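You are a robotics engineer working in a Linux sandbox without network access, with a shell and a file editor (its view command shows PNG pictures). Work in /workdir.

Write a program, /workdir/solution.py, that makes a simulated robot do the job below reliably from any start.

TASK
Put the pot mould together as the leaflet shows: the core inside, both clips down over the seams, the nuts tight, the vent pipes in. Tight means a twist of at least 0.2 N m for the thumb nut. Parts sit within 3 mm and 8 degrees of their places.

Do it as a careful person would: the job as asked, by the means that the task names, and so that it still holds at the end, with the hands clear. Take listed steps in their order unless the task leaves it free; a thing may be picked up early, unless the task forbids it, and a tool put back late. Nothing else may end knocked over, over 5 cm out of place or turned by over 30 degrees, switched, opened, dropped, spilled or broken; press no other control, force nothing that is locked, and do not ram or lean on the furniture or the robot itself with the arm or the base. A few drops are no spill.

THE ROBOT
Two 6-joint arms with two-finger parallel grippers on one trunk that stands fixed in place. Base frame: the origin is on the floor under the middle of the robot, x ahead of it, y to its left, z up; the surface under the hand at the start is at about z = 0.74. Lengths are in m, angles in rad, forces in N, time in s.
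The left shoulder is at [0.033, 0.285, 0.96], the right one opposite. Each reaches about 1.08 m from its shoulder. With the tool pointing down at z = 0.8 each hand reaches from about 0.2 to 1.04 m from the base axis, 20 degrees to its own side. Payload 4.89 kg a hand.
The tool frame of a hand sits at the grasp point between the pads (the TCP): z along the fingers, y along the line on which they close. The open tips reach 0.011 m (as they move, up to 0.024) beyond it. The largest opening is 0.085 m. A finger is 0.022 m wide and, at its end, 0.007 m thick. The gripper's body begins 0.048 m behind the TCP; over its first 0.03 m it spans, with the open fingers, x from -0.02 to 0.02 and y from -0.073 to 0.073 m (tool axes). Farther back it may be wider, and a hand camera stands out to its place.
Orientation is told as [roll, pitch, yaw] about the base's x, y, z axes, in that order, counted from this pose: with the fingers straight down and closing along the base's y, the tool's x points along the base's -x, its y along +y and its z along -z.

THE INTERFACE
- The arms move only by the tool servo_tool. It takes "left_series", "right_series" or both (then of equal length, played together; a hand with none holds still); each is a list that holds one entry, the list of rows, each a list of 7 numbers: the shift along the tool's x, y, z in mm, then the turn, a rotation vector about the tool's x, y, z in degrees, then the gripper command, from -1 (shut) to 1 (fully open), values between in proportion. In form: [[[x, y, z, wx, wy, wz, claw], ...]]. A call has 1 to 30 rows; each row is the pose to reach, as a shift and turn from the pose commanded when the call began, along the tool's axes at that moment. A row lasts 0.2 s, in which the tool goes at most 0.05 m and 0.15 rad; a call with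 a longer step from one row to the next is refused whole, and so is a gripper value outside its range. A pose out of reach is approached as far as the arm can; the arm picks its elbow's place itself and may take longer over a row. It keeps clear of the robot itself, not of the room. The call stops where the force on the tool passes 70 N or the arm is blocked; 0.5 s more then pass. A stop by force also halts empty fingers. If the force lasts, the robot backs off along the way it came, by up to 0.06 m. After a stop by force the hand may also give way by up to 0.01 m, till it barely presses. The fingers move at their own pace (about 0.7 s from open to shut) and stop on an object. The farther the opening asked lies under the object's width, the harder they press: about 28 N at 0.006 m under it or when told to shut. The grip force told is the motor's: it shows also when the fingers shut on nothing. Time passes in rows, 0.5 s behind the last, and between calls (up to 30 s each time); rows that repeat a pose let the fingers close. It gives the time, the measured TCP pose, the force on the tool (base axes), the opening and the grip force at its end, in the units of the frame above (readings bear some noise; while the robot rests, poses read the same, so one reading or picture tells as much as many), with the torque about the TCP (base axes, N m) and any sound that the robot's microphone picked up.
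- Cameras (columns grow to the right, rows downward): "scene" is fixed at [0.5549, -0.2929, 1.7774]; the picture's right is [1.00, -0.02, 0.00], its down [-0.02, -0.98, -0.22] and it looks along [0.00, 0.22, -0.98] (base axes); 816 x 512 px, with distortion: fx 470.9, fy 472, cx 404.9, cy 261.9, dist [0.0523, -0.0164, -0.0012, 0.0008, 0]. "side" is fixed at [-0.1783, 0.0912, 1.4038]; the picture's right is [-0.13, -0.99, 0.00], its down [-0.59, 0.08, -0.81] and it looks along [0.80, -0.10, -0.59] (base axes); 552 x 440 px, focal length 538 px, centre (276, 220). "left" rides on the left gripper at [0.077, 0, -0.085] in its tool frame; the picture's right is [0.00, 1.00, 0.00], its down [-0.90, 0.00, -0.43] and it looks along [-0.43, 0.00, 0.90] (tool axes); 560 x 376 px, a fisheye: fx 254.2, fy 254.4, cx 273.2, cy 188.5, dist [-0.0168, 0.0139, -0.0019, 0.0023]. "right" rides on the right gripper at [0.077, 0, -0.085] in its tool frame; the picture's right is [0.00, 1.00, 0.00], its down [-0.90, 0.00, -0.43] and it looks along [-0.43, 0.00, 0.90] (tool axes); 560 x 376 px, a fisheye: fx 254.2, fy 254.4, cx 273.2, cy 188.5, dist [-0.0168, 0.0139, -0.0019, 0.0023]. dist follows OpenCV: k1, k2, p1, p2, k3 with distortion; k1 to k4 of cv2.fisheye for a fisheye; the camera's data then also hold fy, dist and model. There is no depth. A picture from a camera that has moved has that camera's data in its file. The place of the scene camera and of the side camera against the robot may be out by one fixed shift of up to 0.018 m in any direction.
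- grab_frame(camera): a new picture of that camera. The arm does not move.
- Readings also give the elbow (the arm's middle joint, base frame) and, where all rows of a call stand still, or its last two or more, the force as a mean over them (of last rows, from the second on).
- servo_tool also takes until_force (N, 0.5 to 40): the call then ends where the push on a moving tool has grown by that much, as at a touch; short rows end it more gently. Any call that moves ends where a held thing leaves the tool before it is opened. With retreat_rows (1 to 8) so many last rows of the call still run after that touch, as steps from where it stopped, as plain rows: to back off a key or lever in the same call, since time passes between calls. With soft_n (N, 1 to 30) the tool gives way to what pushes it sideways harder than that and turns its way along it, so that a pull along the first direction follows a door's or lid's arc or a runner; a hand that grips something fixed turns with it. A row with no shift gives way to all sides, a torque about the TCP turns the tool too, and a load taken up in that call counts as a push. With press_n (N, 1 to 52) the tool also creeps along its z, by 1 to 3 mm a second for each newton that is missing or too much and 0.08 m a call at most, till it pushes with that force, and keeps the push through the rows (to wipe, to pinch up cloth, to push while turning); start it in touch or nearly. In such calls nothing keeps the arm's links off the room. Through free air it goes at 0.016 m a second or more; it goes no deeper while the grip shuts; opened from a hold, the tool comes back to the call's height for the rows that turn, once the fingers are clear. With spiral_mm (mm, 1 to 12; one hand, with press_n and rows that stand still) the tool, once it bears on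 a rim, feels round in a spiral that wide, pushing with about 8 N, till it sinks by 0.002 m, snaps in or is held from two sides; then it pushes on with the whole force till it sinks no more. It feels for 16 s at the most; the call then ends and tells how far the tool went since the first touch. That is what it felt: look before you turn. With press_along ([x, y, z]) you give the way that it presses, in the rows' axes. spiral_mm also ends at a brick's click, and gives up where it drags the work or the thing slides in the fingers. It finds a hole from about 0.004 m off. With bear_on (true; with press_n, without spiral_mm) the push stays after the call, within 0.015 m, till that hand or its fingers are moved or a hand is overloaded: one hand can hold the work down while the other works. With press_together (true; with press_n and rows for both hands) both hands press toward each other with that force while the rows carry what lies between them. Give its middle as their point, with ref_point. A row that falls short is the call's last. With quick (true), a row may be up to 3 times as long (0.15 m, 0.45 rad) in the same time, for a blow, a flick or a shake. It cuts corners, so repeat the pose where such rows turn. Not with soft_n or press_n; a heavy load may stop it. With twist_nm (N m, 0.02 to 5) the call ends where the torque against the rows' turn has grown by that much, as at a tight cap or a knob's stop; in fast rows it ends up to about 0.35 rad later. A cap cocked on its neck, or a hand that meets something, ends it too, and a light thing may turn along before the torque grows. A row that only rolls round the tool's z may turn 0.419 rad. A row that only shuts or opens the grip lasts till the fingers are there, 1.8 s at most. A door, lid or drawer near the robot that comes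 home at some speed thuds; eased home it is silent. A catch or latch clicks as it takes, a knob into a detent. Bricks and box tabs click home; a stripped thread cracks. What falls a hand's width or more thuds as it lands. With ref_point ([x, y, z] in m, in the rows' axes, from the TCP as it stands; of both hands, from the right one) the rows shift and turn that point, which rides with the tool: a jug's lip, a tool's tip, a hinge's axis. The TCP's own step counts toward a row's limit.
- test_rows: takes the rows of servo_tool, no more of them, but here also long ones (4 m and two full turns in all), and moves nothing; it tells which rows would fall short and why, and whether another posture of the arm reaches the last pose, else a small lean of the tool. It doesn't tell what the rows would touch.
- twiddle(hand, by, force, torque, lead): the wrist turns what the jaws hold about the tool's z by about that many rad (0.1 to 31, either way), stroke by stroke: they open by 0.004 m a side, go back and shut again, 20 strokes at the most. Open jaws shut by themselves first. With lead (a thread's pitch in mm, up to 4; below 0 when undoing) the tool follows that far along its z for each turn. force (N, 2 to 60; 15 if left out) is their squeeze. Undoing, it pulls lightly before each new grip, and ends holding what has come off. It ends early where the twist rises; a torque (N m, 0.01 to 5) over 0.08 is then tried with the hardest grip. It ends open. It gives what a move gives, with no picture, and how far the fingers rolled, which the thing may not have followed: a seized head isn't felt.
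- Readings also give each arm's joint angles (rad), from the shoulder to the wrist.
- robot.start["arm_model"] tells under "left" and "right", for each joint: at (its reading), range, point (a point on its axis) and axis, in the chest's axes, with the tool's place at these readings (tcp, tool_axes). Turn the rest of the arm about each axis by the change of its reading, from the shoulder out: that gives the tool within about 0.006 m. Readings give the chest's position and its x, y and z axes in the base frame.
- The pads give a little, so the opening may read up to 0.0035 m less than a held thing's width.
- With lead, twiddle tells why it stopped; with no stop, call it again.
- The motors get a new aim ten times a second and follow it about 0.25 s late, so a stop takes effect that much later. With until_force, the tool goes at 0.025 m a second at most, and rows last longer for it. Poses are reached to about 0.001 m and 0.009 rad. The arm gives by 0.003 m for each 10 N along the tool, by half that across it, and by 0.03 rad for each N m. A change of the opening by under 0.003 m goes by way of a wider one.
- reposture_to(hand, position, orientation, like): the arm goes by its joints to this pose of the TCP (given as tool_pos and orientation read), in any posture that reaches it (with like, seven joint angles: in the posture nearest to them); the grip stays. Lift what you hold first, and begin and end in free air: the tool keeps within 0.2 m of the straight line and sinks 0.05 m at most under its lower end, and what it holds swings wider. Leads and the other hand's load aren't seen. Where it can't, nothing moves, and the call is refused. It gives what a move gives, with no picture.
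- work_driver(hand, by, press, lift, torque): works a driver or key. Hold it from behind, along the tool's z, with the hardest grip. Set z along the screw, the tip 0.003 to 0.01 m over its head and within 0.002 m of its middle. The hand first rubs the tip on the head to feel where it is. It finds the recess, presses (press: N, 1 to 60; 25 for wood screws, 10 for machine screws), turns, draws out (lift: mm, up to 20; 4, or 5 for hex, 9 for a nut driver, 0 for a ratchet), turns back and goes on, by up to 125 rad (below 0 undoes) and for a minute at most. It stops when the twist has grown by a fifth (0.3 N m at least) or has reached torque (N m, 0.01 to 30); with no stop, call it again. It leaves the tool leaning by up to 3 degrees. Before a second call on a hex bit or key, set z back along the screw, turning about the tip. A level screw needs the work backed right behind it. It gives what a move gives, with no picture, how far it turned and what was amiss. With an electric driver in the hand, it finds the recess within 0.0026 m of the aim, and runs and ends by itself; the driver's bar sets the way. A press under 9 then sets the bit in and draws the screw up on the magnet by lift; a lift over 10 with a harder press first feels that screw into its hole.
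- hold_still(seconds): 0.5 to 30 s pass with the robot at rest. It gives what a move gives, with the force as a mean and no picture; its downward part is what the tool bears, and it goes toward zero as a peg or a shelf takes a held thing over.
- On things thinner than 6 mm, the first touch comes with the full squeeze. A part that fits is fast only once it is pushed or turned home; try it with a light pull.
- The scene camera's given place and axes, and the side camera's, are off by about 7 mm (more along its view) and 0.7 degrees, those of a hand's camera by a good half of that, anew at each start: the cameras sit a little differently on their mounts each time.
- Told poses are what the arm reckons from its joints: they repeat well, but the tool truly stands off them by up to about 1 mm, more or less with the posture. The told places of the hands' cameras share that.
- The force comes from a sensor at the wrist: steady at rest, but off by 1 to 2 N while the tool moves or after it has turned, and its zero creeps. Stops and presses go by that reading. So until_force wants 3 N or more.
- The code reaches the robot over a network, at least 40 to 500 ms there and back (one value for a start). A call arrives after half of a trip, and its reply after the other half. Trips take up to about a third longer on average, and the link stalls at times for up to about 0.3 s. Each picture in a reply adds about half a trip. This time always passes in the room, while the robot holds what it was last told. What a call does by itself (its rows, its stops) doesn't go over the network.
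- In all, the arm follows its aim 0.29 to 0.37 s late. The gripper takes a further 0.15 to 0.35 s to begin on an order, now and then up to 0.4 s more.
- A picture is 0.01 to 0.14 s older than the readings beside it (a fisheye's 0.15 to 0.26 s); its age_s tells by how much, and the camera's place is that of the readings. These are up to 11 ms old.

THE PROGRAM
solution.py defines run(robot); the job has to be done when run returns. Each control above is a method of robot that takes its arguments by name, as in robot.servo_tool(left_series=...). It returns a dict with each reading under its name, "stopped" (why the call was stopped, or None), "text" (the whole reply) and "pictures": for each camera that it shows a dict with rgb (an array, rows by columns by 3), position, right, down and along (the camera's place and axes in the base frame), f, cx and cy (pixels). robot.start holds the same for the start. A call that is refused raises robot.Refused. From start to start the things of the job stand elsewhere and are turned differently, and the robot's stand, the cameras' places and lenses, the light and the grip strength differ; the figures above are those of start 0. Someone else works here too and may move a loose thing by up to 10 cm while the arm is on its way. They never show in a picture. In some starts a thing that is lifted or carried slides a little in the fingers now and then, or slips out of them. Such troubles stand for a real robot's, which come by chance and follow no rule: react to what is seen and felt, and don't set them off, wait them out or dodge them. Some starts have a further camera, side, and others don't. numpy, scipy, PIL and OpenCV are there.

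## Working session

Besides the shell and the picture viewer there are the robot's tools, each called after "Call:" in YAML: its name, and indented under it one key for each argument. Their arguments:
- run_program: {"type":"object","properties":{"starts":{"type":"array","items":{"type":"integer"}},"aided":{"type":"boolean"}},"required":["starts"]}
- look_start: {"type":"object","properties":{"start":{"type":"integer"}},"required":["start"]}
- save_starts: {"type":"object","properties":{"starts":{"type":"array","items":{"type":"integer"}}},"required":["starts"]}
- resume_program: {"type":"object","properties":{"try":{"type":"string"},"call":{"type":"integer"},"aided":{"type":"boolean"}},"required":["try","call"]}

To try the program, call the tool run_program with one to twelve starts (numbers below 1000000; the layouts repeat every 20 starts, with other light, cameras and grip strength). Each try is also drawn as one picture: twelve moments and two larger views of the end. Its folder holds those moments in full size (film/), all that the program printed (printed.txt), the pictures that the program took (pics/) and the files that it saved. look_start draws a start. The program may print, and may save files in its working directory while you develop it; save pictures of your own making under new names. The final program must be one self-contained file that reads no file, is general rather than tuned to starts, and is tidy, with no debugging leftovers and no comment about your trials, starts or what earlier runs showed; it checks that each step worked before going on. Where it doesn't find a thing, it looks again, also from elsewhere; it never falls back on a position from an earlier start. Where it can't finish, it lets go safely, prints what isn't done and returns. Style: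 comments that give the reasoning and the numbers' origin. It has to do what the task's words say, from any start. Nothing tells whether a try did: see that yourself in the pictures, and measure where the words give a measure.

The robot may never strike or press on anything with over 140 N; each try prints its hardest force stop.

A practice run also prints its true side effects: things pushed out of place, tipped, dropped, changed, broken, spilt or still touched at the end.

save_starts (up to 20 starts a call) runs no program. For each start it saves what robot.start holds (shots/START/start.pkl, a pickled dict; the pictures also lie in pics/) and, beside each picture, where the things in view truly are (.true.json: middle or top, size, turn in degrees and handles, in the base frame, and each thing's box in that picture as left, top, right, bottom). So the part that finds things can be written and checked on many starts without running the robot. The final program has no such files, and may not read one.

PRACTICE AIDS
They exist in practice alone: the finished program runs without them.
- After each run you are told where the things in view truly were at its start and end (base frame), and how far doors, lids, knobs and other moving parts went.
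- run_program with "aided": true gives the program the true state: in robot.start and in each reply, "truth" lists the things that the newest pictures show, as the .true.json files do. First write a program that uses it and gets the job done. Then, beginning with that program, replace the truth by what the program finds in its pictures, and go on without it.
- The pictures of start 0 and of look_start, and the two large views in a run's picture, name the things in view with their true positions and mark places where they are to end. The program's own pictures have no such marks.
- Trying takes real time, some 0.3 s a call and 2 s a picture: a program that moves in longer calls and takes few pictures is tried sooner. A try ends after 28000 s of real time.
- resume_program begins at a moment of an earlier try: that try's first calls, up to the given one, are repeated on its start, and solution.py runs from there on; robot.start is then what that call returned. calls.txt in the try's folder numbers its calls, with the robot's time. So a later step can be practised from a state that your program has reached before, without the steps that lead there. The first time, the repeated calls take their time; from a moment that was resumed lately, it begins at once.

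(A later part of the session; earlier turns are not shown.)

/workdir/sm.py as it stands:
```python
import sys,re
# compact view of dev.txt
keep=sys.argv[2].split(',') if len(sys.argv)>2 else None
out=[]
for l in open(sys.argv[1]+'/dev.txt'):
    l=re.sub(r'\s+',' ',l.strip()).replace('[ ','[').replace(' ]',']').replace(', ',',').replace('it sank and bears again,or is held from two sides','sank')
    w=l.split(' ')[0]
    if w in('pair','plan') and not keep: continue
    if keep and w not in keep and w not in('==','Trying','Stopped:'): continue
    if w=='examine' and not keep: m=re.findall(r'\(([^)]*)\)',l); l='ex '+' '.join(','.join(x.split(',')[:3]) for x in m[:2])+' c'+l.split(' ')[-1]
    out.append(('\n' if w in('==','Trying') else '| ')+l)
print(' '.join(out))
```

Call:
run_program:
  starts: [60,61,62,63,64,65,66,67,68,69]
  aided: true

```text
start 60: the program ran to its end; ended at 999 s after 300 calls; force stops 0; side effects: none; picture: runs/013_start60/film.png
truly, at the start (base frame, m): mould base middle [0.601, -0.022, 0.781], turned -58.0 degrees; mould core middle [0.432, -0.073, 0.759], turned -157.0 degrees; mould half middle [0.402, 0.219, 0.765], turned 150.0 degrees; seam clip middle [0.63, 0.152, 0.76], turned -52.0 degrees; mould half middle [0.344, 0.05, 0.765], turned -101.0 degrees; seam clip middle [0.531, 0.269, 0.76], turned 72.0 degrees; pouring plate middle [0.86, -0.136, 0.755], turned 127.0 degrees; vent pipe middle [0.625, -0.249, 0.778], turned 129.0 degrees; vent pipe middle [0.66, -0.293, 0.778], turned 129.0 degrees; thumb nut middle [0.705, -0.124, 0.747], turned -74.0 degrees; thumb nut middle [0.744, 0.037, 0.747], turned -14.0 degrees; pipe rack middle [0.642, -0.271, 0.75], turned -51.0 degrees; leaflet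 middle [0.851, 0.184, 0.873], turned -54.0 degrees; teal mailer left inner wall middle [0.889, -0.385, 0.741], turned to 0.0 degrees (shut 90.0, open 0.0)
truly, at the end (base frame, m): mould base middle [0.6, -0.023, 0.781], turned -58.0 degrees; mould core middle [0.599, -0.023, 0.777], turned -155.0 degrees; mould half middle [0.58, 0.008, 0.779], turned 121.0 degrees; seam clip middle [0.647, 0.006, 0.774], turned -58.0 degrees; mould half middle [0.618, -0.054, 0.779], turned -58.0 degrees; seam clip middle [0.551, -0.053, 0.774], turned 122.0 degrees; pouring plate middle [0.6, -0.023, 0.819], turned 121.0 degrees; vent pipe middle [0.574, -0.038, 0.83], turned 137.0 degrees; vent pipe middle [0.625, -0.007, 0.83], turned 137.0 degrees; thumb nut middle [0.631, -0.074, 0.819], turned -166.0 degrees; thumb nut middle [0.568, 0.028, 0.819], turned -118.0 degrees
truly, parts that move: teal mailer left inner wall turns from 90 (shut) to 0 (open) degrees: 0 at the start, 0 to 0 on the way, 0 at the end; teal mailer left wall top turns from 90 (shut) to 0 (open) degrees: 0 at the start, 0 to 0 on the way, 0 at the end; teal mailer left back ear turns from 90 (shut) to 0 (open) degrees: 0 at the start, 0 to 0 on the way, 0 at the end; teal mailer left lid wing turns from 90 (shut) to 0 (open) degrees: 0 at the start, 0 to 0 on the way, 0 at the end; teal mailer left outer wall turns from 90 (shut) to 0 (open) degrees: 0 at the start, 0 to 0 on the way, 0 at the end; teal mailer left front ear turns from 90 (shut) to 0 (open) degrees: -0 at the start, -0 to -0 on the way, -0 at the end
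Trying again: the clip does not seem to be in its place.

start 61: the program ran to its end; ended at 994 s after 280 calls; force stops 0; side effects: none; picture: runs/013_start61/film.png
truly, at the start (base frame, m): mould base middle [0.514, -0.017, 0.781], turned -90.0 degrees; mould core middle [0.429, 0.129, 0.759], turned 29.0 degrees; mould half middle [0.429, 0.268, 0.765], turned -21.0 degrees; seam clip middle [0.377, -0.019, 0.76], turned -97.0 degrees; mould half middle [0.644, 0.301, 0.765], turned -105.0 degrees; seam clip middle [0.53, 0.11, 0.76], turned 11.0 degrees; pouring plate middle [0.594, -0.227, 0.755], turned -104.0 degrees; vent pipe middle [0.44, -0.208, 0.778], turned 69.0 degrees; vent pipe middle [0.42, -0.26, 0.778], turned 69.0 degrees; thumb nut middle [0.333, -0.186, 0.747], turned -87.0 degrees; thumb nut middle [0.394, -0.131, 0.747], turned -109.0 degrees; pipe rack middle [0.43, -0.234, 0.75], turned -111.0 degrees; teal mailer left inner wall middle [0.457, -0.451, 0.741], turned to 0.0 degrees (shut 90.0, open 0.0); leaflet middle [0.813, -0.061, 0.873], turned -83.0 degrees; teal mailer left wall top middle [0.457, -0.485, 0.741], turned to 0.0 degrees (shut 90.0, open 0.0); teal mailer left outer wall middle [0.457, -0.52, 0.741], turned to 0.0 degrees (shut 90.0, open 0.0)
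truly, at the end (base frame, m): mould base middle [0.514, -0.017, 0.781], turned -90.0 degrees; mould core middle [0.514, -0.016, 0.777], turned -1.0 degrees; mould half middle [0.513, 0.02, 0.779], turned 90.0 degrees; seam clip middle [0.569, -0.017, 0.774], turned -90.0 degrees; mould half middle [0.514, -0.052, 0.779], turned -90.0 degrees; seam clip middle [0.457, -0.017, 0.774], turned 91.0 degrees; pouring plate middle [0.514, -0.016, 0.819], turned 90.0 degrees; vent pipe middle [0.544, -0.016, 0.83], turned 75.0 degrees; vent pipe middle [0.484, -0.016, 0.83], turned 75.0 degrees; thumb nut middle [0.514, -0.077, 0.819], turned 122.0 degrees; thumb nut middle [0.514, 0.043, 0.819], turned 100.0 degrees; teal mailer front wall middle [0.369, -0.65, 0.741], turned to 0.0 degrees (shut 90.0, open 0.0); teal mailer left front ear middle [0.37, -0.53, 0.741], turned to -0.0 degrees (shut 90.0, open 0.0); teal mailer middle [0.457, -0.65, 0.741], turned -90.0 degrees; teal mailer right front ear middle [0.37, -0.77, 0.741], turned to -0.0 degrees (shut 90.0, open 0.0); teal mailer left outer wall middle [0.457, -0.52, 0.741], turned to 0.0 degrees (shut 90.0, open 0.0)
truly, parts that move: teal mailer left inner wall turns from 90 (shut) to 0 (open) degrees: 0 at the start, 0 to 0 on the way, 0 at the end; teal mailer left wall top turns from 90 (shut) to 0 (open) degrees: 0 at the start, 0 to 0 on the way, 0 at the end; teal mailer left outer wall turns from 90 (shut) to 0 (open) degrees: 0 at the start, 0 to 0 on the way, 0 at the end; teal mailer left back ear turns from 90 (shut) to 0 (open) degrees: 0 at the start, 0 to 0 on the way, 0 at the end; teal mailer front wall turns from 90 (shut) to 0 (open) degrees: 0 at the start, 0 to 0 on the way, 0 at the end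; teal mailer left front ear turns from 90 (shut) to 0 (open) degrees: -0 at the start, -0 to -0 on the way, -0 at the end; teal mailer right front ear turns from 90 (shut) to 0 (open) degrees: -0 at the start, -0 to -0 on the way, -0 at the end
Trying again: the nut does not stand as it seemed to.

start 62: the program ran to its end; ended at 1190 s after 347 calls; force stops 0; side effects: none; picture: runs/013_start62/film.png
truly, at the start (base frame, m): mould base middle [0.459, -0.028, 0.781], turned -91.0 degrees; mould core middle [0.528, 0.184, 0.759], turned 0.0 degrees; mould half middle [0.326, 0.279, 0.765], turned 11.0 degrees; seam clip middle [0.605, 0.031, 0.76], turned -168.0 degrees; mould half middle [0.506, 0.279, 0.765], turned -108.0 degrees; seam clip middle [0.325, 0.073, 0.76], turned 9.0 degrees; pouring plate middle [0.59, -0.282, 0.755], turned 76.0 degrees; vent pipe middle [0.472, -0.178, 0.778], turned 86.0 degrees; vent pipe middle [0.469, -0.234, 0.778], turned 86.0 degrees; thumb nut middle [0.372, 0.112, 0.747], turned -48.0 degrees; thumb nut middle [0.29, -0.179, 0.747], turned -114.0 degrees; pipe rack middle [0.471, -0.206, 0.75], turned -94.0 degrees; leaflet middle [0.739, 0.038, 0.873], turned -92.0 degrees; teal mailer left inner wall middle [0.407, -0.451, 0.741], turned to 0.0 degrees (shut 90.0, open 0.0); teal mailer left wall top middle [0.407, -0.485, 0.741], turned to 0.0 degrees (shut 90.0, open 0.0); teal mailer left back ear middle [0.494, -0.53, 0.741], turned to 0.0 degrees (shut 90.0, open 0.0)
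truly, at the end (base frame, m): mould base middle [0.457, -0.029, 0.781], turned -91.0 degrees; mould core middle [0.457, -0.029, 0.777], turned 43.0 degrees; mould half middle [0.456, -0.064, 0.779], turned -91.0 degrees; seam clip middle [0.513, -0.03, 0.774], turned -91.0 degrees; mould half middle [0.458, 0.008, 0.779], turned 89.0 degrees; seam clip middle [0.4, -0.027, 0.774], turned 89.0 degrees; pouring plate middle [0.457, -0.029, 0.819], turned 89.0 degrees; vent pipe middle [0.427, -0.028, 0.83], turned 88.0 degrees; vent pipe middle [0.487, -0.029, 0.83], turned 89.0 degrees; thumb nut middle [0.458, 0.031, 0.819], turned -127.0 degrees; thumb nut middle [0.456, -0.089, 0.819], turned -44.0 degrees; teal mailer front wall middle [0.319, -0.65, 0.741], turned to 0.0 degrees (shut 90.0, open 0.0); teal mailer left front ear middle [0.32, -0.53, 0.741], turned to -0.0 degrees (shut 90.0, open 0.0); teal mailer middle [0.407, -0.65, 0.741], turned -90.0 degrees; teal mailer left outer wall middle [0.407, -0.52, 0.741], turned to 0.0 degrees (shut 90.0, open 0.0); teal mailer left wall top middle [0.407, -0.485, 0.741], turned to 0.0 degrees (shut 90.0, open 0.0)
truly, parts that move: teal mailer left inner wall turns from 90 (shut) to 0 (open) degrees: 0 at the start, 0 to 0 on the way, 0 at the end; teal mailer left wall top turns from 90 (shut) to 0 (open) degrees: 0 at the start, 0 to 0 on the way, 0 at the end; teal mailer left back ear turns from 90 (shut) to 0 (open) degrees: 0 at the start, 0 to 0 on the way, 0 at the end; teal mailer left outer wall turns from 90 (shut) to 0 (open) degrees: 0 at the start, 0 to 0 on the way, 0 at the end; teal mailer front wall turns from 90 (shut) to 0 (open) degrees: 0 at the start, 0 to 0 on the way, 0 at the end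; teal mailer left front ear turns from 90 (shut) to 0 (open) degrees: -0 at the start, -0 to -0 on the way, -0 at the end; teal mailer left lid wing turns from 90 (shut) to 0 (open) degrees: 0 at the start, 0 to 0 on the way, 0 at the end
Trying again: the part slipped out of the fingers.
Trying again: the plate lies where the fingers cannot take it.
Trying again: the plate lies where the fingers cannot take it.
Trying again: the part slipped out of the fingers.

start 63: the program ran to its end; ended at 937 s after 256 calls; force stops 0; side effects: none; picture: runs/013_start63/film.png
truly, at the start (base frame, m): mould base middle [0.565, -0.113, 0.781], turned 178.0 degrees; mould core middle [0.53, 0.216, 0.759], turned -77.0 degrees; mould half middle [0.395, 0.172, 0.765], turned -29.0 degrees; seam clip middle [0.43, -0.123, 0.76], turned -98.0 degrees; mould half middle [0.401, 0.027, 0.765], turned -178.0 degrees; seam clip middle [0.649, 0.107, 0.76], turned 76.0 degrees; pouring plate middle [0.595, -0.295, 0.755], turned -103.0 degrees; vent pipe middle [0.415, -0.308, 0.778], turned 111.0 degrees; vent pipe middle [0.435, -0.36, 0.778], turned 111.0 degrees; thumb nut middle [0.377, -0.096, 0.747], turned 68.0 degrees; thumb nut middle [0.427, -0.185, 0.747], turned -23.0 degrees; teal mailer left back ear middle [0.544, -0.63, 0.741], turned to 0.0 degrees (shut 90.0, open 0.0); teal mailer left inner wall middle [0.457, -0.551, 0.741], turned to 0.0 degrees (shut 90.0, open 0.0); teal mailer left lid wing middle [0.632, -0.64, 0.741], turned to 0.0 degrees (shut 90.0, open 0.0); teal mailer left wall top middle [0.457, -0.585, 0.741], turned to 0.0 degrees (shut 90.0, open 0.0); leaflet middle [0.803, -0.047, 0.873], turned -94.0 degrees
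truly, at the end (base frame, m): mould base middle [0.565, -0.113, 0.781], turned 178.0 degrees; mould core middle [0.565, -0.113, 0.777], turned -79.0 degrees; mould half middle [0.601, -0.115, 0.779], turned -3.0 degrees; seam clip middle [0.567, -0.056, 0.774], turned -2.0 degrees; mould half middle [0.528, -0.111, 0.779], turned 177.0 degrees; seam clip middle [0.561, -0.169, 0.774], turned 176.0 degrees; pouring plate middle [0.565, -0.114, 0.819], turned 178.0 degrees; vent pipe middle [0.564, -0.144, 0.83], turned 103.0 degrees; vent pipe middle [0.566, -0.084, 0.83], turned 103.0 degrees; thumb nut middle [0.505, -0.111, 0.819], turned 37.0 degrees; thumb nut middle [0.625, -0.115, 0.819], turned 177.0 degrees; teal mailer left front ear middle [0.371, -0.63, 0.741], turned to -0.0 degrees (shut 90.0, open 0.0); teal mailer front wall middle [0.37, -0.75, 0.741], turned to 0.0 degrees (shut 90.0, open 0.0); teal mailer left wall top middle [0.457, -0.585, 0.741], turned to 0.0 degrees (shut 90.0, open 0.0); teal mailer left outer wall middle [0.457, -0.62, 0.741], turned to 0.0 degrees (shut 90.0, open 0.0); teal mailer left inner wall middle [0.457, -0.551, 0.741], turned to 0.0 degrees (shut 90.0, open 0.0)
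truly, parts that move: teal mailer left back ear turns from 90 (shut) to 0 (open) degrees: 0 at the start, 0 to 0 on the way, 0 at the end; teal mailer left inner wall turns from 90 (shut) to 0 (open) degrees: 0 at the start, 0 to 0 on the way, 0 at the end; teal mailer left lid wing turns from 90 (shut) to 0 (open) degrees: 0 at the start, 0 to 0 on the way, 0 at the end; teal mailer left wall top turns from 90 (shut) to 0 (open) degrees: 0 at the start, 0 to 0 on the way, 0 at the end; teal mailer left outer wall turns from 90 (shut) to 0 (open) degrees: 0 at the start, 0 to 0 on the way, 0 at the end; teal mailer left front ear turns from 90 (shut) to 0 (open) degrees: -0 at the start, -0 to -0 on the way, -0 at the end; teal mailer front wall turns from 90 (shut) to 0 (open) degrees: 0 at the start, 0 to 0 on the way, 0 at the end

start 64: the program ran to its end; ended at 900 s after 278 calls; force stops 0; side effects: none; picture: runs/013_start64/film.png
truly, at the start (base frame, m): mould base middle [0.602, 0.004, 0.781], turned -138.0 degrees; mould core middle [0.582, 0.191, 0.759], turned 27.0 degrees; mould half middle [0.381, 0.086, 0.765], turned -36.0 degrees; seam clip middle [0.668, 0.176, 0.76], turned 87.0 degrees; mould half middle [0.494, 0.28, 0.765], turned 94.0 degrees; seam clip middle [0.74, 0.053, 0.76], turned 95.0 degrees; pouring plate middle [0.792, -0.046, 0.755], turned -45.0 degrees; vent pipe middle [0.672, -0.105, 0.778], turned 132.0 degrees; vent pipe middle [0.709, -0.147, 0.778], turned 132.0 degrees; thumb nut middle [0.567, -0.128, 0.747], turned -51.0 degrees; thumb nut middle [0.877, -0.136, 0.747], turned 42.0 degrees; leaflet middle [0.874, 0.194, 0.873], turned -43.0 degrees; pipe rack middle [0.69, -0.126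, 0.75], turned -48.0 degrees
truly, at the end (base frame, m): mould base middle [0.602, 0.005, 0.781], turned -138.0 degrees; mould core middle [0.602, 0.005, 0.777], turned 24.0 degrees; mould half middle [0.628, 0.029, 0.779], turned 42.0 degrees; seam clip middle [0.564, 0.046, 0.774], turned 42.0 degrees; mould half middle [0.575, -0.019, 0.779], turned -138.0 degrees; seam clip middle [0.639, -0.037, 0.774], turned -138.0 degrees; pouring plate middle [0.602, 0.005, 0.819], turned 43.0 degrees; vent pipe middle [0.623, -0.017, 0.83], turned 133.0 degrees; vent pipe middle [0.582, 0.027, 0.83], turned 133.0 degrees; thumb nut middle [0.558, -0.036, 0.819], turned -67.0 degrees; thumb nut middle [0.646, 0.045, 0.819], turned 42.0 degrees
truly, parts that move: teal mailer left inner wall turns from 90 (shut) to 0 (open) degrees: 0 at the start, 0 to 0 on the way, 0 at the end; teal mailer left wall top turns from 90 (shut) to 0 (open) degrees: 0 at the start, 0 to 0 on the way, 0 at the end; teal mailer left outer wall turns from 90 (shut) to 0 (open) degrees: 0 at the start, 0 to 0 on the way, 0 at the end; teal mailer left back ear turns from 90 (shut) to 0 (open) degrees: 0 at the start, 0 to 0 on the way, 0 at the end; teal mailer left lid wing turns from 90 (shut) to 0 (open) degrees: 0 at the start, 0 to 0 on the way, 0 at the end; teal mailer left front ear turns from 90 (shut) to 0 (open) degrees: -0 at the start, -0 to -0 on the way, -0 at the end

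start 65: the program ran to its end; ended at 905 s after 264 calls; force stops 0; side effects: none; picture: runs/013_start65/film.png
truly, at the start (base frame, m): mould base middle [0.66, 0.009, 0.781], turned 89.0 degrees; mould core middle [0.48, 0.038, 0.759], turned -76.0 degrees; mould half middle [0.413, 0.341, 0.765], turned 176.0 degrees; seam clip middle [0.702, 0.161, 0.76], turned 71.0 degrees; mould half middle [0.585, 0.28, 0.765], turned 111.0 degrees; seam clip middle [0.478, 0.212, 0.76], turned 37.0 degrees; pouring plate middle [0.684, -0.239, 0.755], turned 109.0 degrees; vent pipe middle [0.507, -0.063, 0.778], turned 74.0 degrees; vent pipe middle [0.492, -0.117, 0.778], turned 74.0 degrees; thumb nut middle [0.549, 0.167, 0.747], turned -65.0 degrees; thumb nut middle [0.391, 0.046, 0.747], turned 130.0 degrees; pipe rack middle [0.499, -0.09, 0.75], turned -106.0 degrees; teal mailer left inner wall middle [0.507, -0.351, 0.741], turned to 0.0 degrees (shut 90.0, open 0.0); teal mailer left wall top middle [0.507, -0.385, 0.741], turned to 0.0 degrees (shut 90.0, open 0.0); leaflet middle [0.866, 0.162, 0.873], turned -95.0 degrees; teal mailer left outer wall middle [0.507, -0.42, 0.741], turned to 0.0 degrees (shut 90.0, open 0.0)
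truly, at the end (base frame, m): mould base middle [0.658, 0.01, 0.781], turned 89.0 degrees; mould core middle [0.658, 0.009, 0.777], turned -45.0 degrees; mould half middle [0.659, 0.045, 0.779], turned 88.0 degrees; seam clip middle [0.716, 0.008, 0.774], turned -91.0 degrees; mould half middle [0.658, -0.026, 0.779], turned -92.0 degrees; seam clip middle [0.602, 0.012, 0.774], turned 89.0 degrees; pouring plate middle [0.659, 0.01, 0.819], turned -91.0 degrees; vent pipe middle [0.689, 0.01, 0.83], turned 74.0 degrees; vent pipe middle [0.628, 0.011, 0.83], turned 74.0 degrees; thumb nut middle [0.657, -0.05, 0.819], turned -1.0 degrees; thumb nut middle [0.659, 0.07, 0.819], turned -179.0 degrees; teal mailer front wall middle [0.419, -0.55, 0.741], turned to 0.0 degrees (shut 90.0, open 0.0); teal mailer right front ear middle [0.42, -0.67, 0.741], turned to -0.0 degrees (shut 90.0, open 0.0); teal mailer left front ear middle [0.42, -0.43, 0.741], turned to -0.0 degrees (shut 90.0, open 0.0); teal mailer middle [0.507, -0.55, 0.741], turned -90.0 degrees; teal mailer right outer wall middle [0.507, -0.68, 0.741], turned to -0.0 degrees (shut 90.0, open 0.0)
truly, parts that move: teal mailer left inner wall turns from 90 (shut) to 0 (open) degrees: 0 at the start, 0 to 0 on the way, 0 at the end; teal mailer left wall top turns from 90 (shut) to 0 (open) degrees: 0 at the start, 0 to 0 on the way, 0 at the end; teal mailer left outer wall turns from 90 (shut) to 0 (open) degrees: 0 at the start, 0 to 0 on the way, 0 at the end; teal mailer left back ear turns from 90 (shut) to 0 (open) degrees: 0 at the start, 0 to 0 on the way, 0 at the end; teal mailer front wall turns from 90 (shut) to 0 (open) degrees: 0 at the start, 0 to 0 on the way, 0 at the end; teal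 mailer right front ear turns from 90 (shut) to 0 (open) degrees: -0 at the start, -0 to -0 on the way, -0 at the end; teal mailer left front ear turns from 90 (shut) to 0 (open) degrees: -0 at the start, -0 to -0 on the way, -0 at the end; teal mailer right outer wall turns from 90 (shut) to 0 (open) degrees: -0 at the start, -0 to -0 on the way, -0 at the end

start 66: the program ran to its end; ended at 1467 s after 417 calls; force stops 0; side effects: none; picture: runs/013_start66/film.png
truly, at the start (base frame, m): mould base middle [0.687, -0.054, 0.781], turned 22.0 degrees; mould core middle [0.856, 0.15, 0.759], turned -94.0 degrees; mould half middle [0.672, 0.195, 0.765], turned 127.0 degrees; seam clip middle [0.578, 0.077, 0.76], turned -179.0 degrees; mould half middle [0.828, 0.265, 0.765], turned -81.0 degrees; seam clip middle [0.537, 0.033, 0.76], turned 80.0 degrees; pouring plate middle [0.826, -0.26, 0.755], turned -75.0 degrees; vent pipe middle [0.629, -0.22, 0.778], turned 94.0 degrees; vent pipe middle [0.633, -0.276, 0.778], turned 94.0 degrees; thumb nut middle [0.851, -0.053, 0.747], turned -33.0 degrees; thumb nut middle [0.543, -0.101, 0.747], turned 5.0 degrees; pipe rack middle [0.631, -0.248, 0.75], turned -86.0 degrees; teal mailer left inner wall middle [0.657, -0.501, 0.741], turned to 0.0 degrees (shut 90.0, open 0.0); teal mailer left wall top middle [0.657, -0.535, 0.741], turned to 0.0 degrees (shut 90.0, open 0.0)
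truly, at the end (base frame, m): mould base middle [0.687, -0.053, 0.781], turned 21.0 degrees; mould core middle [0.687, -0.053, 0.777], turned -89.0 degrees; mould half middle [0.653, -0.066, 0.779], turned -158.0 degrees; seam clip middle [0.706, -0.106, 0.774], turned -158.0 degrees; mould half middle [0.72, -0.04, 0.779], turned 21.0 degrees; seam clip middle [0.666, -0.001, 0.774], turned 21.0 degrees; pouring plate middle [0.687, -0.053, 0.819], turned 22.0 degrees; vent pipe middle [0.676, -0.025, 0.83], turned 22.0 degrees; vent pipe middle [0.698, -0.081, 0.83], turned 97.0 degrees; thumb nut middle [0.743, -0.032, 0.819], turned -39.0 degrees; thumb nut middle [0.631, -0.075, 0.819], turned -4.0 degrees; teal mailer left front ear middle [0.57, -0.58, 0.741], turned to -0.0 degrees (shut 90.0, open 0.0); teal mailer front wall middle [0.569, -0.7, 0.741], turned to 0.0 degrees (shut 90.0, open 0.0)
truly, parts that move: teal mailer left inner wall turns from 90 (shut) to 0 (open) degrees: 0 at the start, 0 to 0 on the way, 0 at the end; teal mailer left wall top turns from 90 (shut) to 0 (open) degrees: 0 at the start, 0 to 0 on the way, 0 at the end; teal mailer left front ear turns from 90 (shut) to 0 (open) degrees: -0 at the start, -0 to -0 on the way, -0 at the end; teal mailer front wall turns from 90 (shut) to 0 (open) degrees: 0 at the start, 0 to 0 on the way, 0 at the end; teal mailer left back ear turns from 90 (shut) to 0 (open) degrees: 0 at the start, 0 to 0 on the way, 0 at the end; teal mailer left outer wall turns from 90 (shut) to 0 (open) degrees: 0 at the start, 0 to 0 on the way, 0 at the end; teal mailer left lid wing turns from 90 (shut) to 0 (open) degrees: 0 at the start, 0 to 0 on the way, 0 at the end
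Trying again: the part slipped out of the fingers.
Trying again: the half has shifted in the fingers.
Trying again: the part slipped out of the fingers.
Trying again: the left hand did not arrive: it fell short.

start 67: the program ran to its end; ended at 1800 s after 657 calls; force stops 0; side effects: none; picture: runs/013_start67/film.png
truly, at the start (base frame, m): mould base middle [0.362, -0.147, 0.781], turned -8.0 degrees; mould core middle [0.492, -0.011, 0.759], turned -17.0 degrees; mould half middle [0.336, 0.122, 0.765], turned -13.0 degrees; seam clip middle [0.525, -0.116, 0.76], turned -10.0 degrees; mould half middle [0.474, 0.124, 0.765], turned -18.0 degrees; seam clip middle [0.573, 0.077, 0.76], turned 36.0 degrees; pouring plate middle [0.587, -0.405, 0.755], turned -4.0 degrees; vent pipe middle [0.452, -0.287, 0.778], turned 64.0 degrees; vent pipe middle [0.427, -0.337, 0.778], turned 64.0 degrees; thumb nut middle [0.334, -0.369, 0.747], turned 153.0 degrees; thumb nut middle [0.561, -0.173, 0.747], turned 143.0 degrees; pipe rack middle [0.439, -0.312, 0.75], turned -116.0 degrees; leaflet middle [0.727, -0.067, 0.873], turned -82.0 degrees; teal mailer left inner wall middle [0.357, -0.551, 0.741], turned to 0.0 degrees (shut 90.0, open 0.0); teal mailer left wall top middle [0.357, -0.585, 0.741], turned to 0.0 degrees (shut 90.0, open 0.0); teal mailer left back ear middle [0.444, -0.63, 0.741], turned to 0.0 degrees (shut 90.0, open 0.0)
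truly, at the end (base frame, m): mould base middle [0.362, -0.147, 0.781], turned -8.0 degrees; mould core middle [0.361, -0.147, 0.777], turned -24.0 degrees; mould half middle [0.326, -0.141, 0.779], turned 172.0 degrees; seam clip middle [0.354, -0.202, 0.774], turned 173.0 degrees; mould half middle [0.398, -0.151, 0.779], turned -8.0 degrees; seam clip middle [0.37, -0.09, 0.774], turned 172.0 degrees; pouring plate middle [0.362, -0.147, 0.819], turned -7.0 degrees; vent pipe middle [0.452, -0.287, 0.778], turned 64.0 degrees; vent pipe middle [0.427, -0.337, 0.778], turned 64.0 degrees; thumb nut middle [0.334, -0.376, 0.747], turned 136.0 degrees; thumb nut middle [0.421, -0.155, 0.819], turned 107.0 degrees; teal mailer left front ear middle [0.271, -0.63, 0.741], turned to -0.0 degrees (shut 90.0, open 0.0); teal mailer left wall top middle [0.357, -0.585, 0.741], turned to 0.0 degrees (shut 90.0, open 0.0); teal mailer left outer wall middle [0.357, -0.62, 0.741], turned to 0.0 degrees (shut 90.0, open 0.0); teal mailer left inner wall middle [0.357, -0.551, 0.741], turned to 0.0 degrees (shut 90.0, open 0.0); teal mailer front wall middle [0.27, -0.75, 0.741], turned to 0.0 degrees (shut 90.0, open 0.0)
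truly, parts that move: teal mailer left inner wall turns from 90 (shut) to 0 (open) degrees: 0 at the start, 0 to 0 on the way, 0 at the end; teal mailer left wall top turns from 90 (shut) to 0 (open) degrees: 0 at the start, 0 to 0 on the way, 0 at the end; teal mailer left back ear turns from 90 (shut) to 0 (open) degrees: 0 at the start, 0 to 0 on the way, 0 at the end; teal mailer left outer wall turns from 90 (shut) to 0 (open) degrees: 0 at the start, 0 to 0 on the way, 0 at the end; teal mailer left front ear turns from 90 (shut) to 0 (open) degrees: -0 at the start, -0 to -0 on the way, -0 at the end; teal mailer front wall turns from 90 (shut) to 0 (open) degrees: 0 at the start, 0 to 0 on the way, 0 at the end; teal mailer left lid wing turns from 90 (shut) to 0 (open) degrees: 0 at the start, 0 to 0 on the way, 0 at the end
arrive: it fell short.
Trying again: the right hand did not arrive: it fell short.
Trying again: the right hand did not arrive: it fell short.
Trying again: the right hand did not arrive: it fell short.
Trying again: the right hand did not arrive: it fell short.
Trying again: the right hand did not arrive: it fell short.
Trying again: the right hand did not arrive: it fell short.
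Trying again: the right hand did not arrive: it fell short.
Stopped: a nut could not be fitted. Not done: nut, pipe.

start 68: the program ran to its end; ended at 878 s after 245 calls; force stops 0; side effects: none; picture: runs/013_start68/film.png
truly, at the start (base frame, m): mould base middle [0.434, -0.033, 0.781], turned 5.0 degrees; mould core middle [0.37, 0.154, 0.759], turned 23.0 degrees; mould half middle [0.407, 0.272, 0.765], turned 47.0 degrees; seam clip middle [0.393, 0.091, 0.76], turned -81.0 degrees; mould half middle [0.591, 0.172, 0.765], turned -8.0 degrees; seam clip middle [0.653, -0.131, 0.76], turned -52.0 degrees; pouring plate middle [0.364, -0.201, 0.755], turned -11.0 degrees; vent pipe middle [0.554, -0.159, 0.778], turned 101.0 degrees; vent pipe middle [0.564, -0.214, 0.778], turned 101.0 degrees; thumb nut middle [0.462, -0.363, 0.747], turned 4.0 degrees; thumb nut middle [0.484, -0.249, 0.747], turned 131.0 degrees; pipe rack middle [0.559, -0.187, 0.75], turned -79.0 degrees; leaflet middle [0.802, -0.179, 0.873], turned -88.0 degrees; teal mailer left inner wall middle [0.457, -0.501, 0.741], turned to 0.0 degrees (shut 90.0, open 0.0); teal mailer left wall top middle [0.457, -0.535, 0.741], turned to 0.0 degrees (shut 90.0, open 0.0); teal mailer left back ear middle [0.544, -0.58, 0.741], turned to 0.0 degrees (shut 90.0, open 0.0)
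truly, at the end (base frame, m): mould base middle [0.434, -0.033, 0.781], turned 5.0 degrees; mould core middle [0.434, -0.033, 0.777], turned 27.0 degrees; mould half middle [0.469, -0.03, 0.779], turned 4.0 degrees; seam clip middle [0.429, 0.024, 0.774], turned 4.0 degrees; mould half middle [0.398, -0.036, 0.779], turned -176.0 degrees; seam clip middle [0.437, -0.089, 0.774], turned -175.0 degrees; pouring plate middle [0.434, -0.032, 0.819], turned 4.0 degrees; vent pipe middle [0.432, -0.003, 0.83], turned 110.0 degrees; vent pipe middle [0.436, -0.062, 0.83], turned 20.0 degrees; thumb nut middle [0.374, -0.037, 0.819], turned -21.0 degrees; thumb nut middle [0.494, -0.028, 0.819], turned 50.0 degrees; teal mailer left front ear middle [0.37, -0.58, 0.741], turned to -0.0 degrees (shut 90.0, open 0.0); teal mailer front wall middle [0.369, -0.7, 0.741], turned to 0.0 degrees (shut 90.0, open 0.0); teal mailer left outer wall middle [0.457, -0.57, 0.741], turned to 0.0 degrees (shut 90.0, open 0.0); teal mailer left wall top middle [0.457, -0.535, 0.741], turned to 0.0 degrees (shut 90.0, open 0.0); teal mailer left inner wall middle [0.457, -0.501, 0.741], turned to 0.0 degrees (shut 90.0, open 0.0)
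truly, parts that move: teal mailer left inner wall turns from 90 (shut) to 0 (open) degrees: 0 at the start, 0 to 0 on the way, 0 at the end; teal mailer left wall top turns from 90 (shut) to 0 (open) degrees: 0 at the start, 0 to 0 on the way, 0 at the end; teal mailer left back ear turns from 90 (shut) to 0 (open) degrees: 0 at the start, 0 to 0 on the way, 0 at the end; teal mailer left front ear turns from 90 (shut) to 0 (open) degrees: -0 at the start, -0 to -0 on the way, -0 at the end; teal mailer front wall turns from 90 (shut) to 0 (open) degrees: 0 at the start, 0 to 0 on the way, 0 at the end; teal mailer left outer wall turns from 90 (shut) to 0 (open) degrees: 0 at the start, 0 to 0 on the way, 0 at the end

start 69: the program ran to its end; ended at 1032 s after 245 calls; force stops 0; side effects: none; picture: runs/013_start69/film.png
truly, at the start (base frame, m): mould base middle [0.377, 0.006, 0.781], turned 179.0 degrees; mould core middle [0.342, -0.191, 0.759], turned -128.0 degrees; mould half middle [0.337, 0.229, 0.765], turned 4.0 degrees; seam clip middle [0.355, 0.14, 0.76], turned -126.0 degrees; mould half middle [0.495, 0.167, 0.765], turned 52.0 degrees; seam clip middle [0.534, 0.063, 0.76], turned 37.0 degrees; pouring plate middle [0.548, -0.165, 0.755], turned -84.0 degrees; vent pipe middle [0.452, -0.142, 0.778], turned 71.0 degrees; vent pipe middle [0.434, -0.195, 0.778], turned 71.0 degrees; thumb nut middle [0.417, -0.347, 0.747], turned 104.0 degrees; thumb nut middle [0.474, -0.322, 0.747], turned 81.0 degrees; leaflet middle [0.754, 0.037, 0.873], turned -94.0 degrees; pipe rack middle [0.443, -0.168, 0.75], turned -109.0 degrees; teal mailer left inner wall middle [0.407, -0.451, 0.741], turned to 0.0 degrees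 (shut 90.0, open 0.0); teal mailer left lid wing middle [0.582, -0.54, 0.741], turned to 0.0 degrees (shut 90.0, open 0.0); teal mailer left back ear middle [0.494, -0.53, 0.741], turned to 0.0 degrees (shut 90.0, open 0.0)
truly, at the end (base frame, m): mould base middle [0.377, 0.006, 0.781], turned 179.0 degrees; mould core middle [0.377, 0.006, 0.777], turned -128.0 degrees; mould half middle [0.413, 0.006, 0.779], turned 0.0 degrees; seam clip middle [0.376, 0.062, 0.774], turned 0.0 degrees; mould half middle [0.34, 0.007, 0.779], turned 179.0 degrees; seam clip middle [0.376, -0.051, 0.774], turned 180.0 degrees; pouring plate middle [0.378, 0.006, 0.819], turned 0.0 degrees; vent pipe middle [0.377, -0.024, 0.83], turned 165.0 degrees; vent pipe middle [0.377, 0.036, 0.83], turned 75.0 degrees; thumb nut middle [0.437, 0.006, 0.819], turned -46.0 degrees; thumb nut middle [0.317, 0.007, 0.819], turned 62.0 degrees; teal mailer front wall middle [0.319, -0.65, 0.741], turned to 0.0 degrees (shut 90.0, open 0.0); teal mailer left front ear middle [0.32, -0.53, 0.741], turned to -0.0 degrees (shut 90.0, open 0.0); teal mailer middle [0.407, -0.65, 0.741], turned -90.0 degrees; teal mailer left outer wall middle [0.407, -0.52, 0.741], turned to 0.0 degrees (shut 90.0, open 0.0); teal mailer left wall top middle [0.407, -0.485, 0.741], turned to 0.0 degrees (shut 90.0, open 0.0)
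truly, parts that move: teal mailer left inner wall turns from 90 (shut) to 0 (open) degrees: 0 at the start, 0 to 0 on the way, 0 at the end; teal mailer left lid wing turns from 90 (shut) to 0 (open) degrees: 0 at the start, 0 to 0 on the way, 0 at the end; teal mailer left back ear turns from 90 (shut) to 0 (open) degrees: 0 at the start, 0 to 0 on the way, 0 at the end; teal mailer left wall top turns from 90 (shut) to 0 (open) degrees: 0 at the start, 0 to 0 on the way, 0 at the end; teal mailer front wall turns from 90 (shut) to 0 (open) degrees: 0 at the start, 0 to 0 on the way, 0 at the end; teal mailer left front ear turns from 90 (shut) to 0 (open) degrees: -0 at the start, -0 to -0 on the way, -0 at the end; teal mailer left outer wall turns from 90 (shut) to 0 (open) degrees: 0 at the start, 0 to 0 on the way, 0 at the end
```

```bash
cd /workdir; awk '/== nut/{n++} n>=1' runs/013_start67/dev.txt | cut -c1-260 | head -60
```

```text
== nut t 675
   high base 0.66 1333
   examine [ 560.3 -171.9  747.5] [0.85] 0.98
   plan [2.7, 2.7, 8.8, 8.8]
   examine [ 562.1 -172.   747.5] [0.71] 0.94
   plan [2.7, 2.7, 8.9, 8.9]
   held [ 0.   0.6 26.8] 0.77 w 26.7
   in hand [ 0.2 -0.   0.1] 1.3 0.76
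   base [-0.5 -0.2] 0.57 1288
   down [ 0.8  0.2 -0.4]
   twiddle [ 420.5 -154.9  841.3] None ['fingers rolled: 17.977', 'strokes: 7']
   twiddle [ 420.4 -154.9  838.5] None ['fingers rolled: 15.533', 'strokes: 6']
   twiddle [ 420.7 -154.5  836.6] the twist at the wrist rose to the torque asked for ['fingers rolled: 9.233', 'strokes: 8']
   base [-0.1  0.4] 0.66 1480
   after [-0.  -0.2 -0.3 -0. ] 0.92 0.97
== nut t 910
   high base 0.67 2022
   high base 0.69 1849
   high base 0.65 2024
   high base 0.7 1850
   high base 0.67 1418
   examine [ 335.7 -368.6  747.5] [0.72] 0.97
   plan [4.1, 4.1, 11.8, 11.8]
   examine [ 334.9 -368.6  747.5] [0.69] 0.94
   plan [4.1, 4.1, 11.7, 11.7]
   held [ 0.1  0.6 27. ] 0.66 w 26.7
   short ["right hand out of reach, approached as far as the arm can: row 6 (row 6: the arm would meet the robot's body; short by 0.009 m and 0.0 rad)"]
Trying again: the right hand did not arrive: it fell short.
== nut t 970
   peak [ 335.4 -369.2  754. ] 0.7
   peak [ 431.4 -569.2  754. ] 0.52
   peak [ 475.4 -593.2  754. ] 0.49
   peak [ 455.4 -577.2  754. ] 0.42
   lies [(4.33, 0.85, 3), (4.27, 0.83, 1), (4.26, 0.83, 1)] [ 335.2 -369.   747.1]
   plan [4.2, 4.2]
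   move seat [ 0.   0.  26.5] 26 leans 0 0
   held [ 0.1  0.6 26.3] 0.72 w 26.7
   short ["right hand out of reach, approached as far as the arm can: row 5 (row 5: the arm would meet the robot's body; short by 0.009 m and 0.017 rad)"]
Trying again: the right hand did not arrive: it fell short.
== nut t 1040
   peak [ 335.5 -369.6  754. ] 0.7
   peak [ 431.5 -569.6  754. ] 0.53
   peak [ 475.5 -593.6  754. ] 0.48
   peak [ 103.5 -421.6  830. ] 0.4
   lies [(4.16, 0.81, 2), (4.13, 0.81, 2), (4.09, 0.8, 2)] [ 335.4 -370.1  746.9]
   plan [4.2, 4.2]
   move seat [ 0.   0.  26.5] 26 leans 0 0
   held [ 0.1  0.5 26.9] 0.75 w 26.7
   short ["right hand out of reach, approached as far as the arm can: row 5 (row 5: the arm would meet the robot's body; short by 0.008 m and 0.017 rad)"]
Trying again: the right hand did not arrive: it fell short.
== nut t 1111
   peak [ 336.1 -370.6  754. ] 0.69
   peak [ 432.1 -570.6  754. ] 0.54
   peak [ 476.1 -594.6  754. ] 0.49
   peak [ 456.1 -578.6  754. ] 0.41
   lies [(4.21, 0.82, 2), (4.08, 0.79, 3), (3.73, 0.73, 9)] [ 335.7 -371.   747.3]
   plan [4.2, 4.2]
   move seat [ 0.   0.  26.5] 26 leans 0 0
   held [-0.2  0.5 26.5] 0.63 w 26.7
   short ["right hand out of reach, approached as far as the arm can: row 5 (row 5: the arm would meet the robot's body; short by 0.008 m and 0.0 rad)"]
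```

```bash
cd /workdir && for s in 60 61 62 66; do echo "#### $s"; python3 sm.py runs/013_start$s lies,move,after,audit,spiral,rows,short,peak | cut -c1-700; done
```

```text
#### 60

== core t 62 | after [-0.2 -0.3 1.3 0.] 0.73 1.0 
== half t 103 | spiral [1. 0.2 56.9] ank and bears again,or is held from two side | spiral [1.2 -0.1 -0.8] None | after [0.2 -1.1 0.5 0.] 0.84 0.98 
== half t 166 | spiral [1.4 0.2 57.7] ank and bears again,or is held from two side | spiral [2.3 0.7 -0.4] ank and bears again,or is held from two side | after [0.6 0.3 -0.4 0.] 0.89 0.56 
== clip t 219 | after [-0.4 -0. -0.4 -0.] 0.92 0.99 
== clip t 259 | after [-0.2 0.2 -0.2 0.] 0.5 0.48 
Trying again: the clip does not seem to be in its place. 
== clip t 306 | peak [780.4 153.1 774.] 0.23 | peak [648.4 13.1 782.] 0.11 | lies [(0.31,0.19,14),(0.31,0.19,175),(0.28,0.21,4)] [785.2 152.3 783.3] | lies [(3.39,0.69,180),(1.3,0.34,1)] [646.7 7.9 775.1] 
== plate t 367 | spiral [-0.2 1.8 10.1] ank and bears again,or is held from two side | spiral [2.6 -0.3 -0.7] ank and bears again,or is held from two side | after [0.8 -1.2 1. 0.] 0.8 0.97 
== nut t 428 | spiral [2.2 -1. 0.3] ank and bears again,or is held from two side | after [0.1 1.5 -0.2 -0.] 0.82 0.91 
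== nut t 650 | after [-0.2 1. 0.1 0.] 0.75 0.96 
== pipe t 857 | spiral [-0.9 -1. 0.1] ank and bears again,or is held from two side | after [0.1 0.6 -0. 0.] 0.92 1.0 
== pipe t 908 | after [0.2 1.5 0.1 0.] 0.89 0.92 | audit 0.91 | audit 0.86
#### 61

== core t 59 | after [-0.4 -0.3 1. 0.] 0.8 1.0 
== half t 101 | spiral [1.5 -0.9 -0.1] ank and bears again,or is held from two side | after [0. -0.1 -0.3 0.] 0.98 0.82 
== half t 145 | spiral [0.8 -0.3 -0.1] ank and bears again,or is held from two side | after [-0.3 -1. 0.4 0.] 0.95 0.95 
== clip t 191 | after [0.1 0. -0.3 0.] 0.94 0.97 
== clip t 228 | after [0.6 -0.9 -0.5 -0.] 0.69 0.56 
== plate t 264 | spiral [1.6 0.1 -0.5] ank and bears again,or is held from two side | after [-1.1 -0.2 1. -0.] 0.68 0.96 
== nut t 316 
Trying again: the nut does not stand as it seemed to. 
== nut t 331 | peak [363.3 -250.3 750.] 0.46 | peak [123.3 -390.3 826.] 0.17 | peak [107.3 -410.3 818.] 0.11 | lies [(3.71,0.73,2),(2.76,0.54,23),(2.6,0.51,23)] [366. -250.4 748.1] | move seat [0. 0. 26.5] 26 leans 0 0 | after [-0.1 -0.1 -0.1 0.] 0.84 0.92 
== nut t 582 | after [0.3 -0.2 0. -0.] 0.86 0.98 
== pipe t 872 | after [-0.1 1.1 -0.2 -0.] 0.89 0.78 
== pipe t 932 | after [0.4 0.9 -0.1 -0.] 0.77 0.97 | audit 0.89 | audit 0.9
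#### 62

== core t 65 | after [-0.1 -0.3 0.7 0.] 0.9 1.0 
== half t 115 | spiral [-1.2 -1.1 -0.6] ank and bears again,or is held from two side | after [0. -0.1 0.6 0.] 0.91 1.0 
== half t 162 | spiral [0.8 -0.8 43.5] ank and bears again,or is held from two side | spiral [0.6 -1.1 43.3] ank and bears again,or is held from two side | spiral [0.8 -0.8 43.3] ank and bears again,or is held from two side | after [0.5 0.2 -0.1 0.] 0.87 0.53 
== clip t 244 | after [0.2 0.3 -0.5 -0.] 0.98 0.98 
== clip t 285 | after [0.5 -0.1 -0.6 -0.] 0.81 0.64 
== plate t 325 
Trying again: the part slipped out of the fingers. 
== plate t 361 | peak [563.8 -189.4 763.4] 1.79 | peak [582.5 -273.6 754.] 0.5 | peak [629.3 -133.2 763.4] 0.26 | peak [648. -217.4 754.] 0.23 | lies [(5.95,0.91,180),(5.95,0.91,180),(5.94,0.91,180)] [571.7 -203. 732.6] 
Trying again: the plate lies where the fingers cannot take it. 
== plate t 407 | peak [573.7 -201. 763.4] 1.87 | peak [555. -285.2 754.] 0.34 | peak [592.4 -116.7 754.] 0.28 | peak [489.5 -219.7 754.] 0.18 | lies [(5.83,0.89,180),(5.81,0.89,180),(5.81,0.89,180)] [571.6 -203.1 732.8] 
Trying again: the plate lies where the fingers cannot take it. 
== plate t 459 | peak [573.7 -201.1 763.4] 1.87 | peak [555. -285.3 754.] 0.35 | peak [592.4 -116.8 754.] 0.27 | peak [489.4 -219.8 754.] 0.18 | lies [(5.92,0.83,0),(5.92,0.82,0),(5.91,0.9,180)] [571.7 -203.1 754.8] | move seat [0. 0. 34.] 36 leans 0 0 
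Trying again: the part slipped out of the fingers. 
== plate t 532 | peak [550. -172.6 763.4] 1.86 | peak [568.7 -256.8 754.] 0.49 | peak [615.5 -116.4 763.4] 0.26 | peak [634.2 -200.7 754.] 0.24 | lies [(6.1,0.85,0),(6.08,0.85,0),(6.07,0.93,180)] [558.9 -184.3 754.8] | move seat [0. 0. 34.] 36 leans 0 0 | spiral [1.2 -0.9 7.6] ank and bears again,or is held from two side | spiral [2. -1. -0.7] ank and bears again,or is held from two side | after [-0.9 -0.4 0.1 0.] 0.76 0.98 
== nut t 620 | spiral [1.1 0.5 -0.8] ank and bears again,or is held from two side | after [-0.7 -0.6 -0.1 -0.] 0.66 0.92 
== nut t 823 | after [-0.4 -0.4 0. -0.] 0.89 0.91 
== pipe t 1068 | after [0.9 -1.1 -0.1 -0.] 0.68 0.97 
== pipe t 1119 | after [-0.1 1. -0.2 0.] 0.89 0.83 | audit 0.96 | audit 0.88
#### 66

== core t 67 
Trying again: the part slipped out of the fingers. 
== core t 93 | peak [809.6 149.7 766.9] 0.49 | lies [(4.44,0.81,0),(2.84,0.52,176)] [809.9 148.8 759.9] | move seat [0. 0. 30.] 52.5 leans 0 0 | after [0.3 -0.4 -0. -0.] 0.86 1.0 
== half t 170 | spiral [1. 0.8 -0.] ank and bears again,or is held from two side | after [0.5 -0.4 -0.2 0.] 0.96 0.61 
== half t 215 
Trying again: the half has shifted in the fingers. 
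== half t 248 | peak [626. 3.8 781.3] 2.16 | peak [644.3 86.5 763.] 0.38 | peak [561.7 59. 772.2] 0.25 | peak [561.7 -51.3 781.3] 0.18 | lies [(5.0,0.78,90),(4.95,0.79,90),(4.92,0.79,90)] [619.4 6. 779.3] | move (array([797.1,114.4,740.]),0) [24.2 29.6 54.7] 7.5 leans 47 45 
== half t 320 | peak [768.4 136.5 772.2] 1.05 | peak [851. 154.8 763.] 0.22 | peak [750. 53.8 772.2] 0.16 | lies [(5.51,0.83,180),(5.51,0.83,180),(5.41,0.83,0)] [769.9 138.5 765.3] | move seat [58. 0. 38.] 20 leans 0 0 | after [0. 0.4 0.3 0.] 0.95 0.97 
== clip t 404 
Trying again: the part slipped out of the fingers. 
== clip t 425 | peak [538. 17.1 750.] 0.22 | lies [(2.51,0.57,90),(1.33,0.46,92),(1.13,0.41,89)] [538. 4.4 750.8] | rows all short: row 12,13,14 (row 12: joint 3 at its end (1 is at the shoulder); short by 0.057 | rows all short: row 12,13,14 (row 12: joint 3 at its end (1 is at the shoulder); short by 0.061 | move (array([677.8,95.7,740.]),0) [17.6 0. 25.5] 14.8 leans 30 60 
== clip t 493 | peak [678.3 95.4 758.] 0.8 | peak [750.3 343.4 794.] 0.21 | peak [930.3 -44.6 778.] 0.15 | peak [642.3 -132.6 762.] 0.12 | lies [(3.63,0.66,0),(1.48,0.32,165)] [677.3 92.9 760.6] | move seat [0. 0. 32.] 21.5 leans 0 0 | after [-0.6 0.4 0.4 0.] 0.94 0.96 
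== clip t 561 | after [0.4 -0.6 -0.3 0.] 0.66 0.71 
== plate t 600 
Trying again: the left hand did not arrive: it fell short. 
== plate t 608 | after [0.1 -0.2 0.5 0.] 0.78 0.97 
== nut t 650 | after [0.4 -0.3 -0.4 0.] 0.9 0.96 
== nut t 957 | after [-0.5 -0.4 0.1 0.] 0.71 0.95 
== pipe t 1290 | after [0.3 -0.3 -0.3 0.] 0.81 0.99 
== pipe t 1339 | spiral [0.7 -0.1 -0.1] ank and bears again,or is held from two side | after [0.1 -0.5 -0.3 -0.] 0.88 0.99 | audit 0.89 | audit 0.93
```

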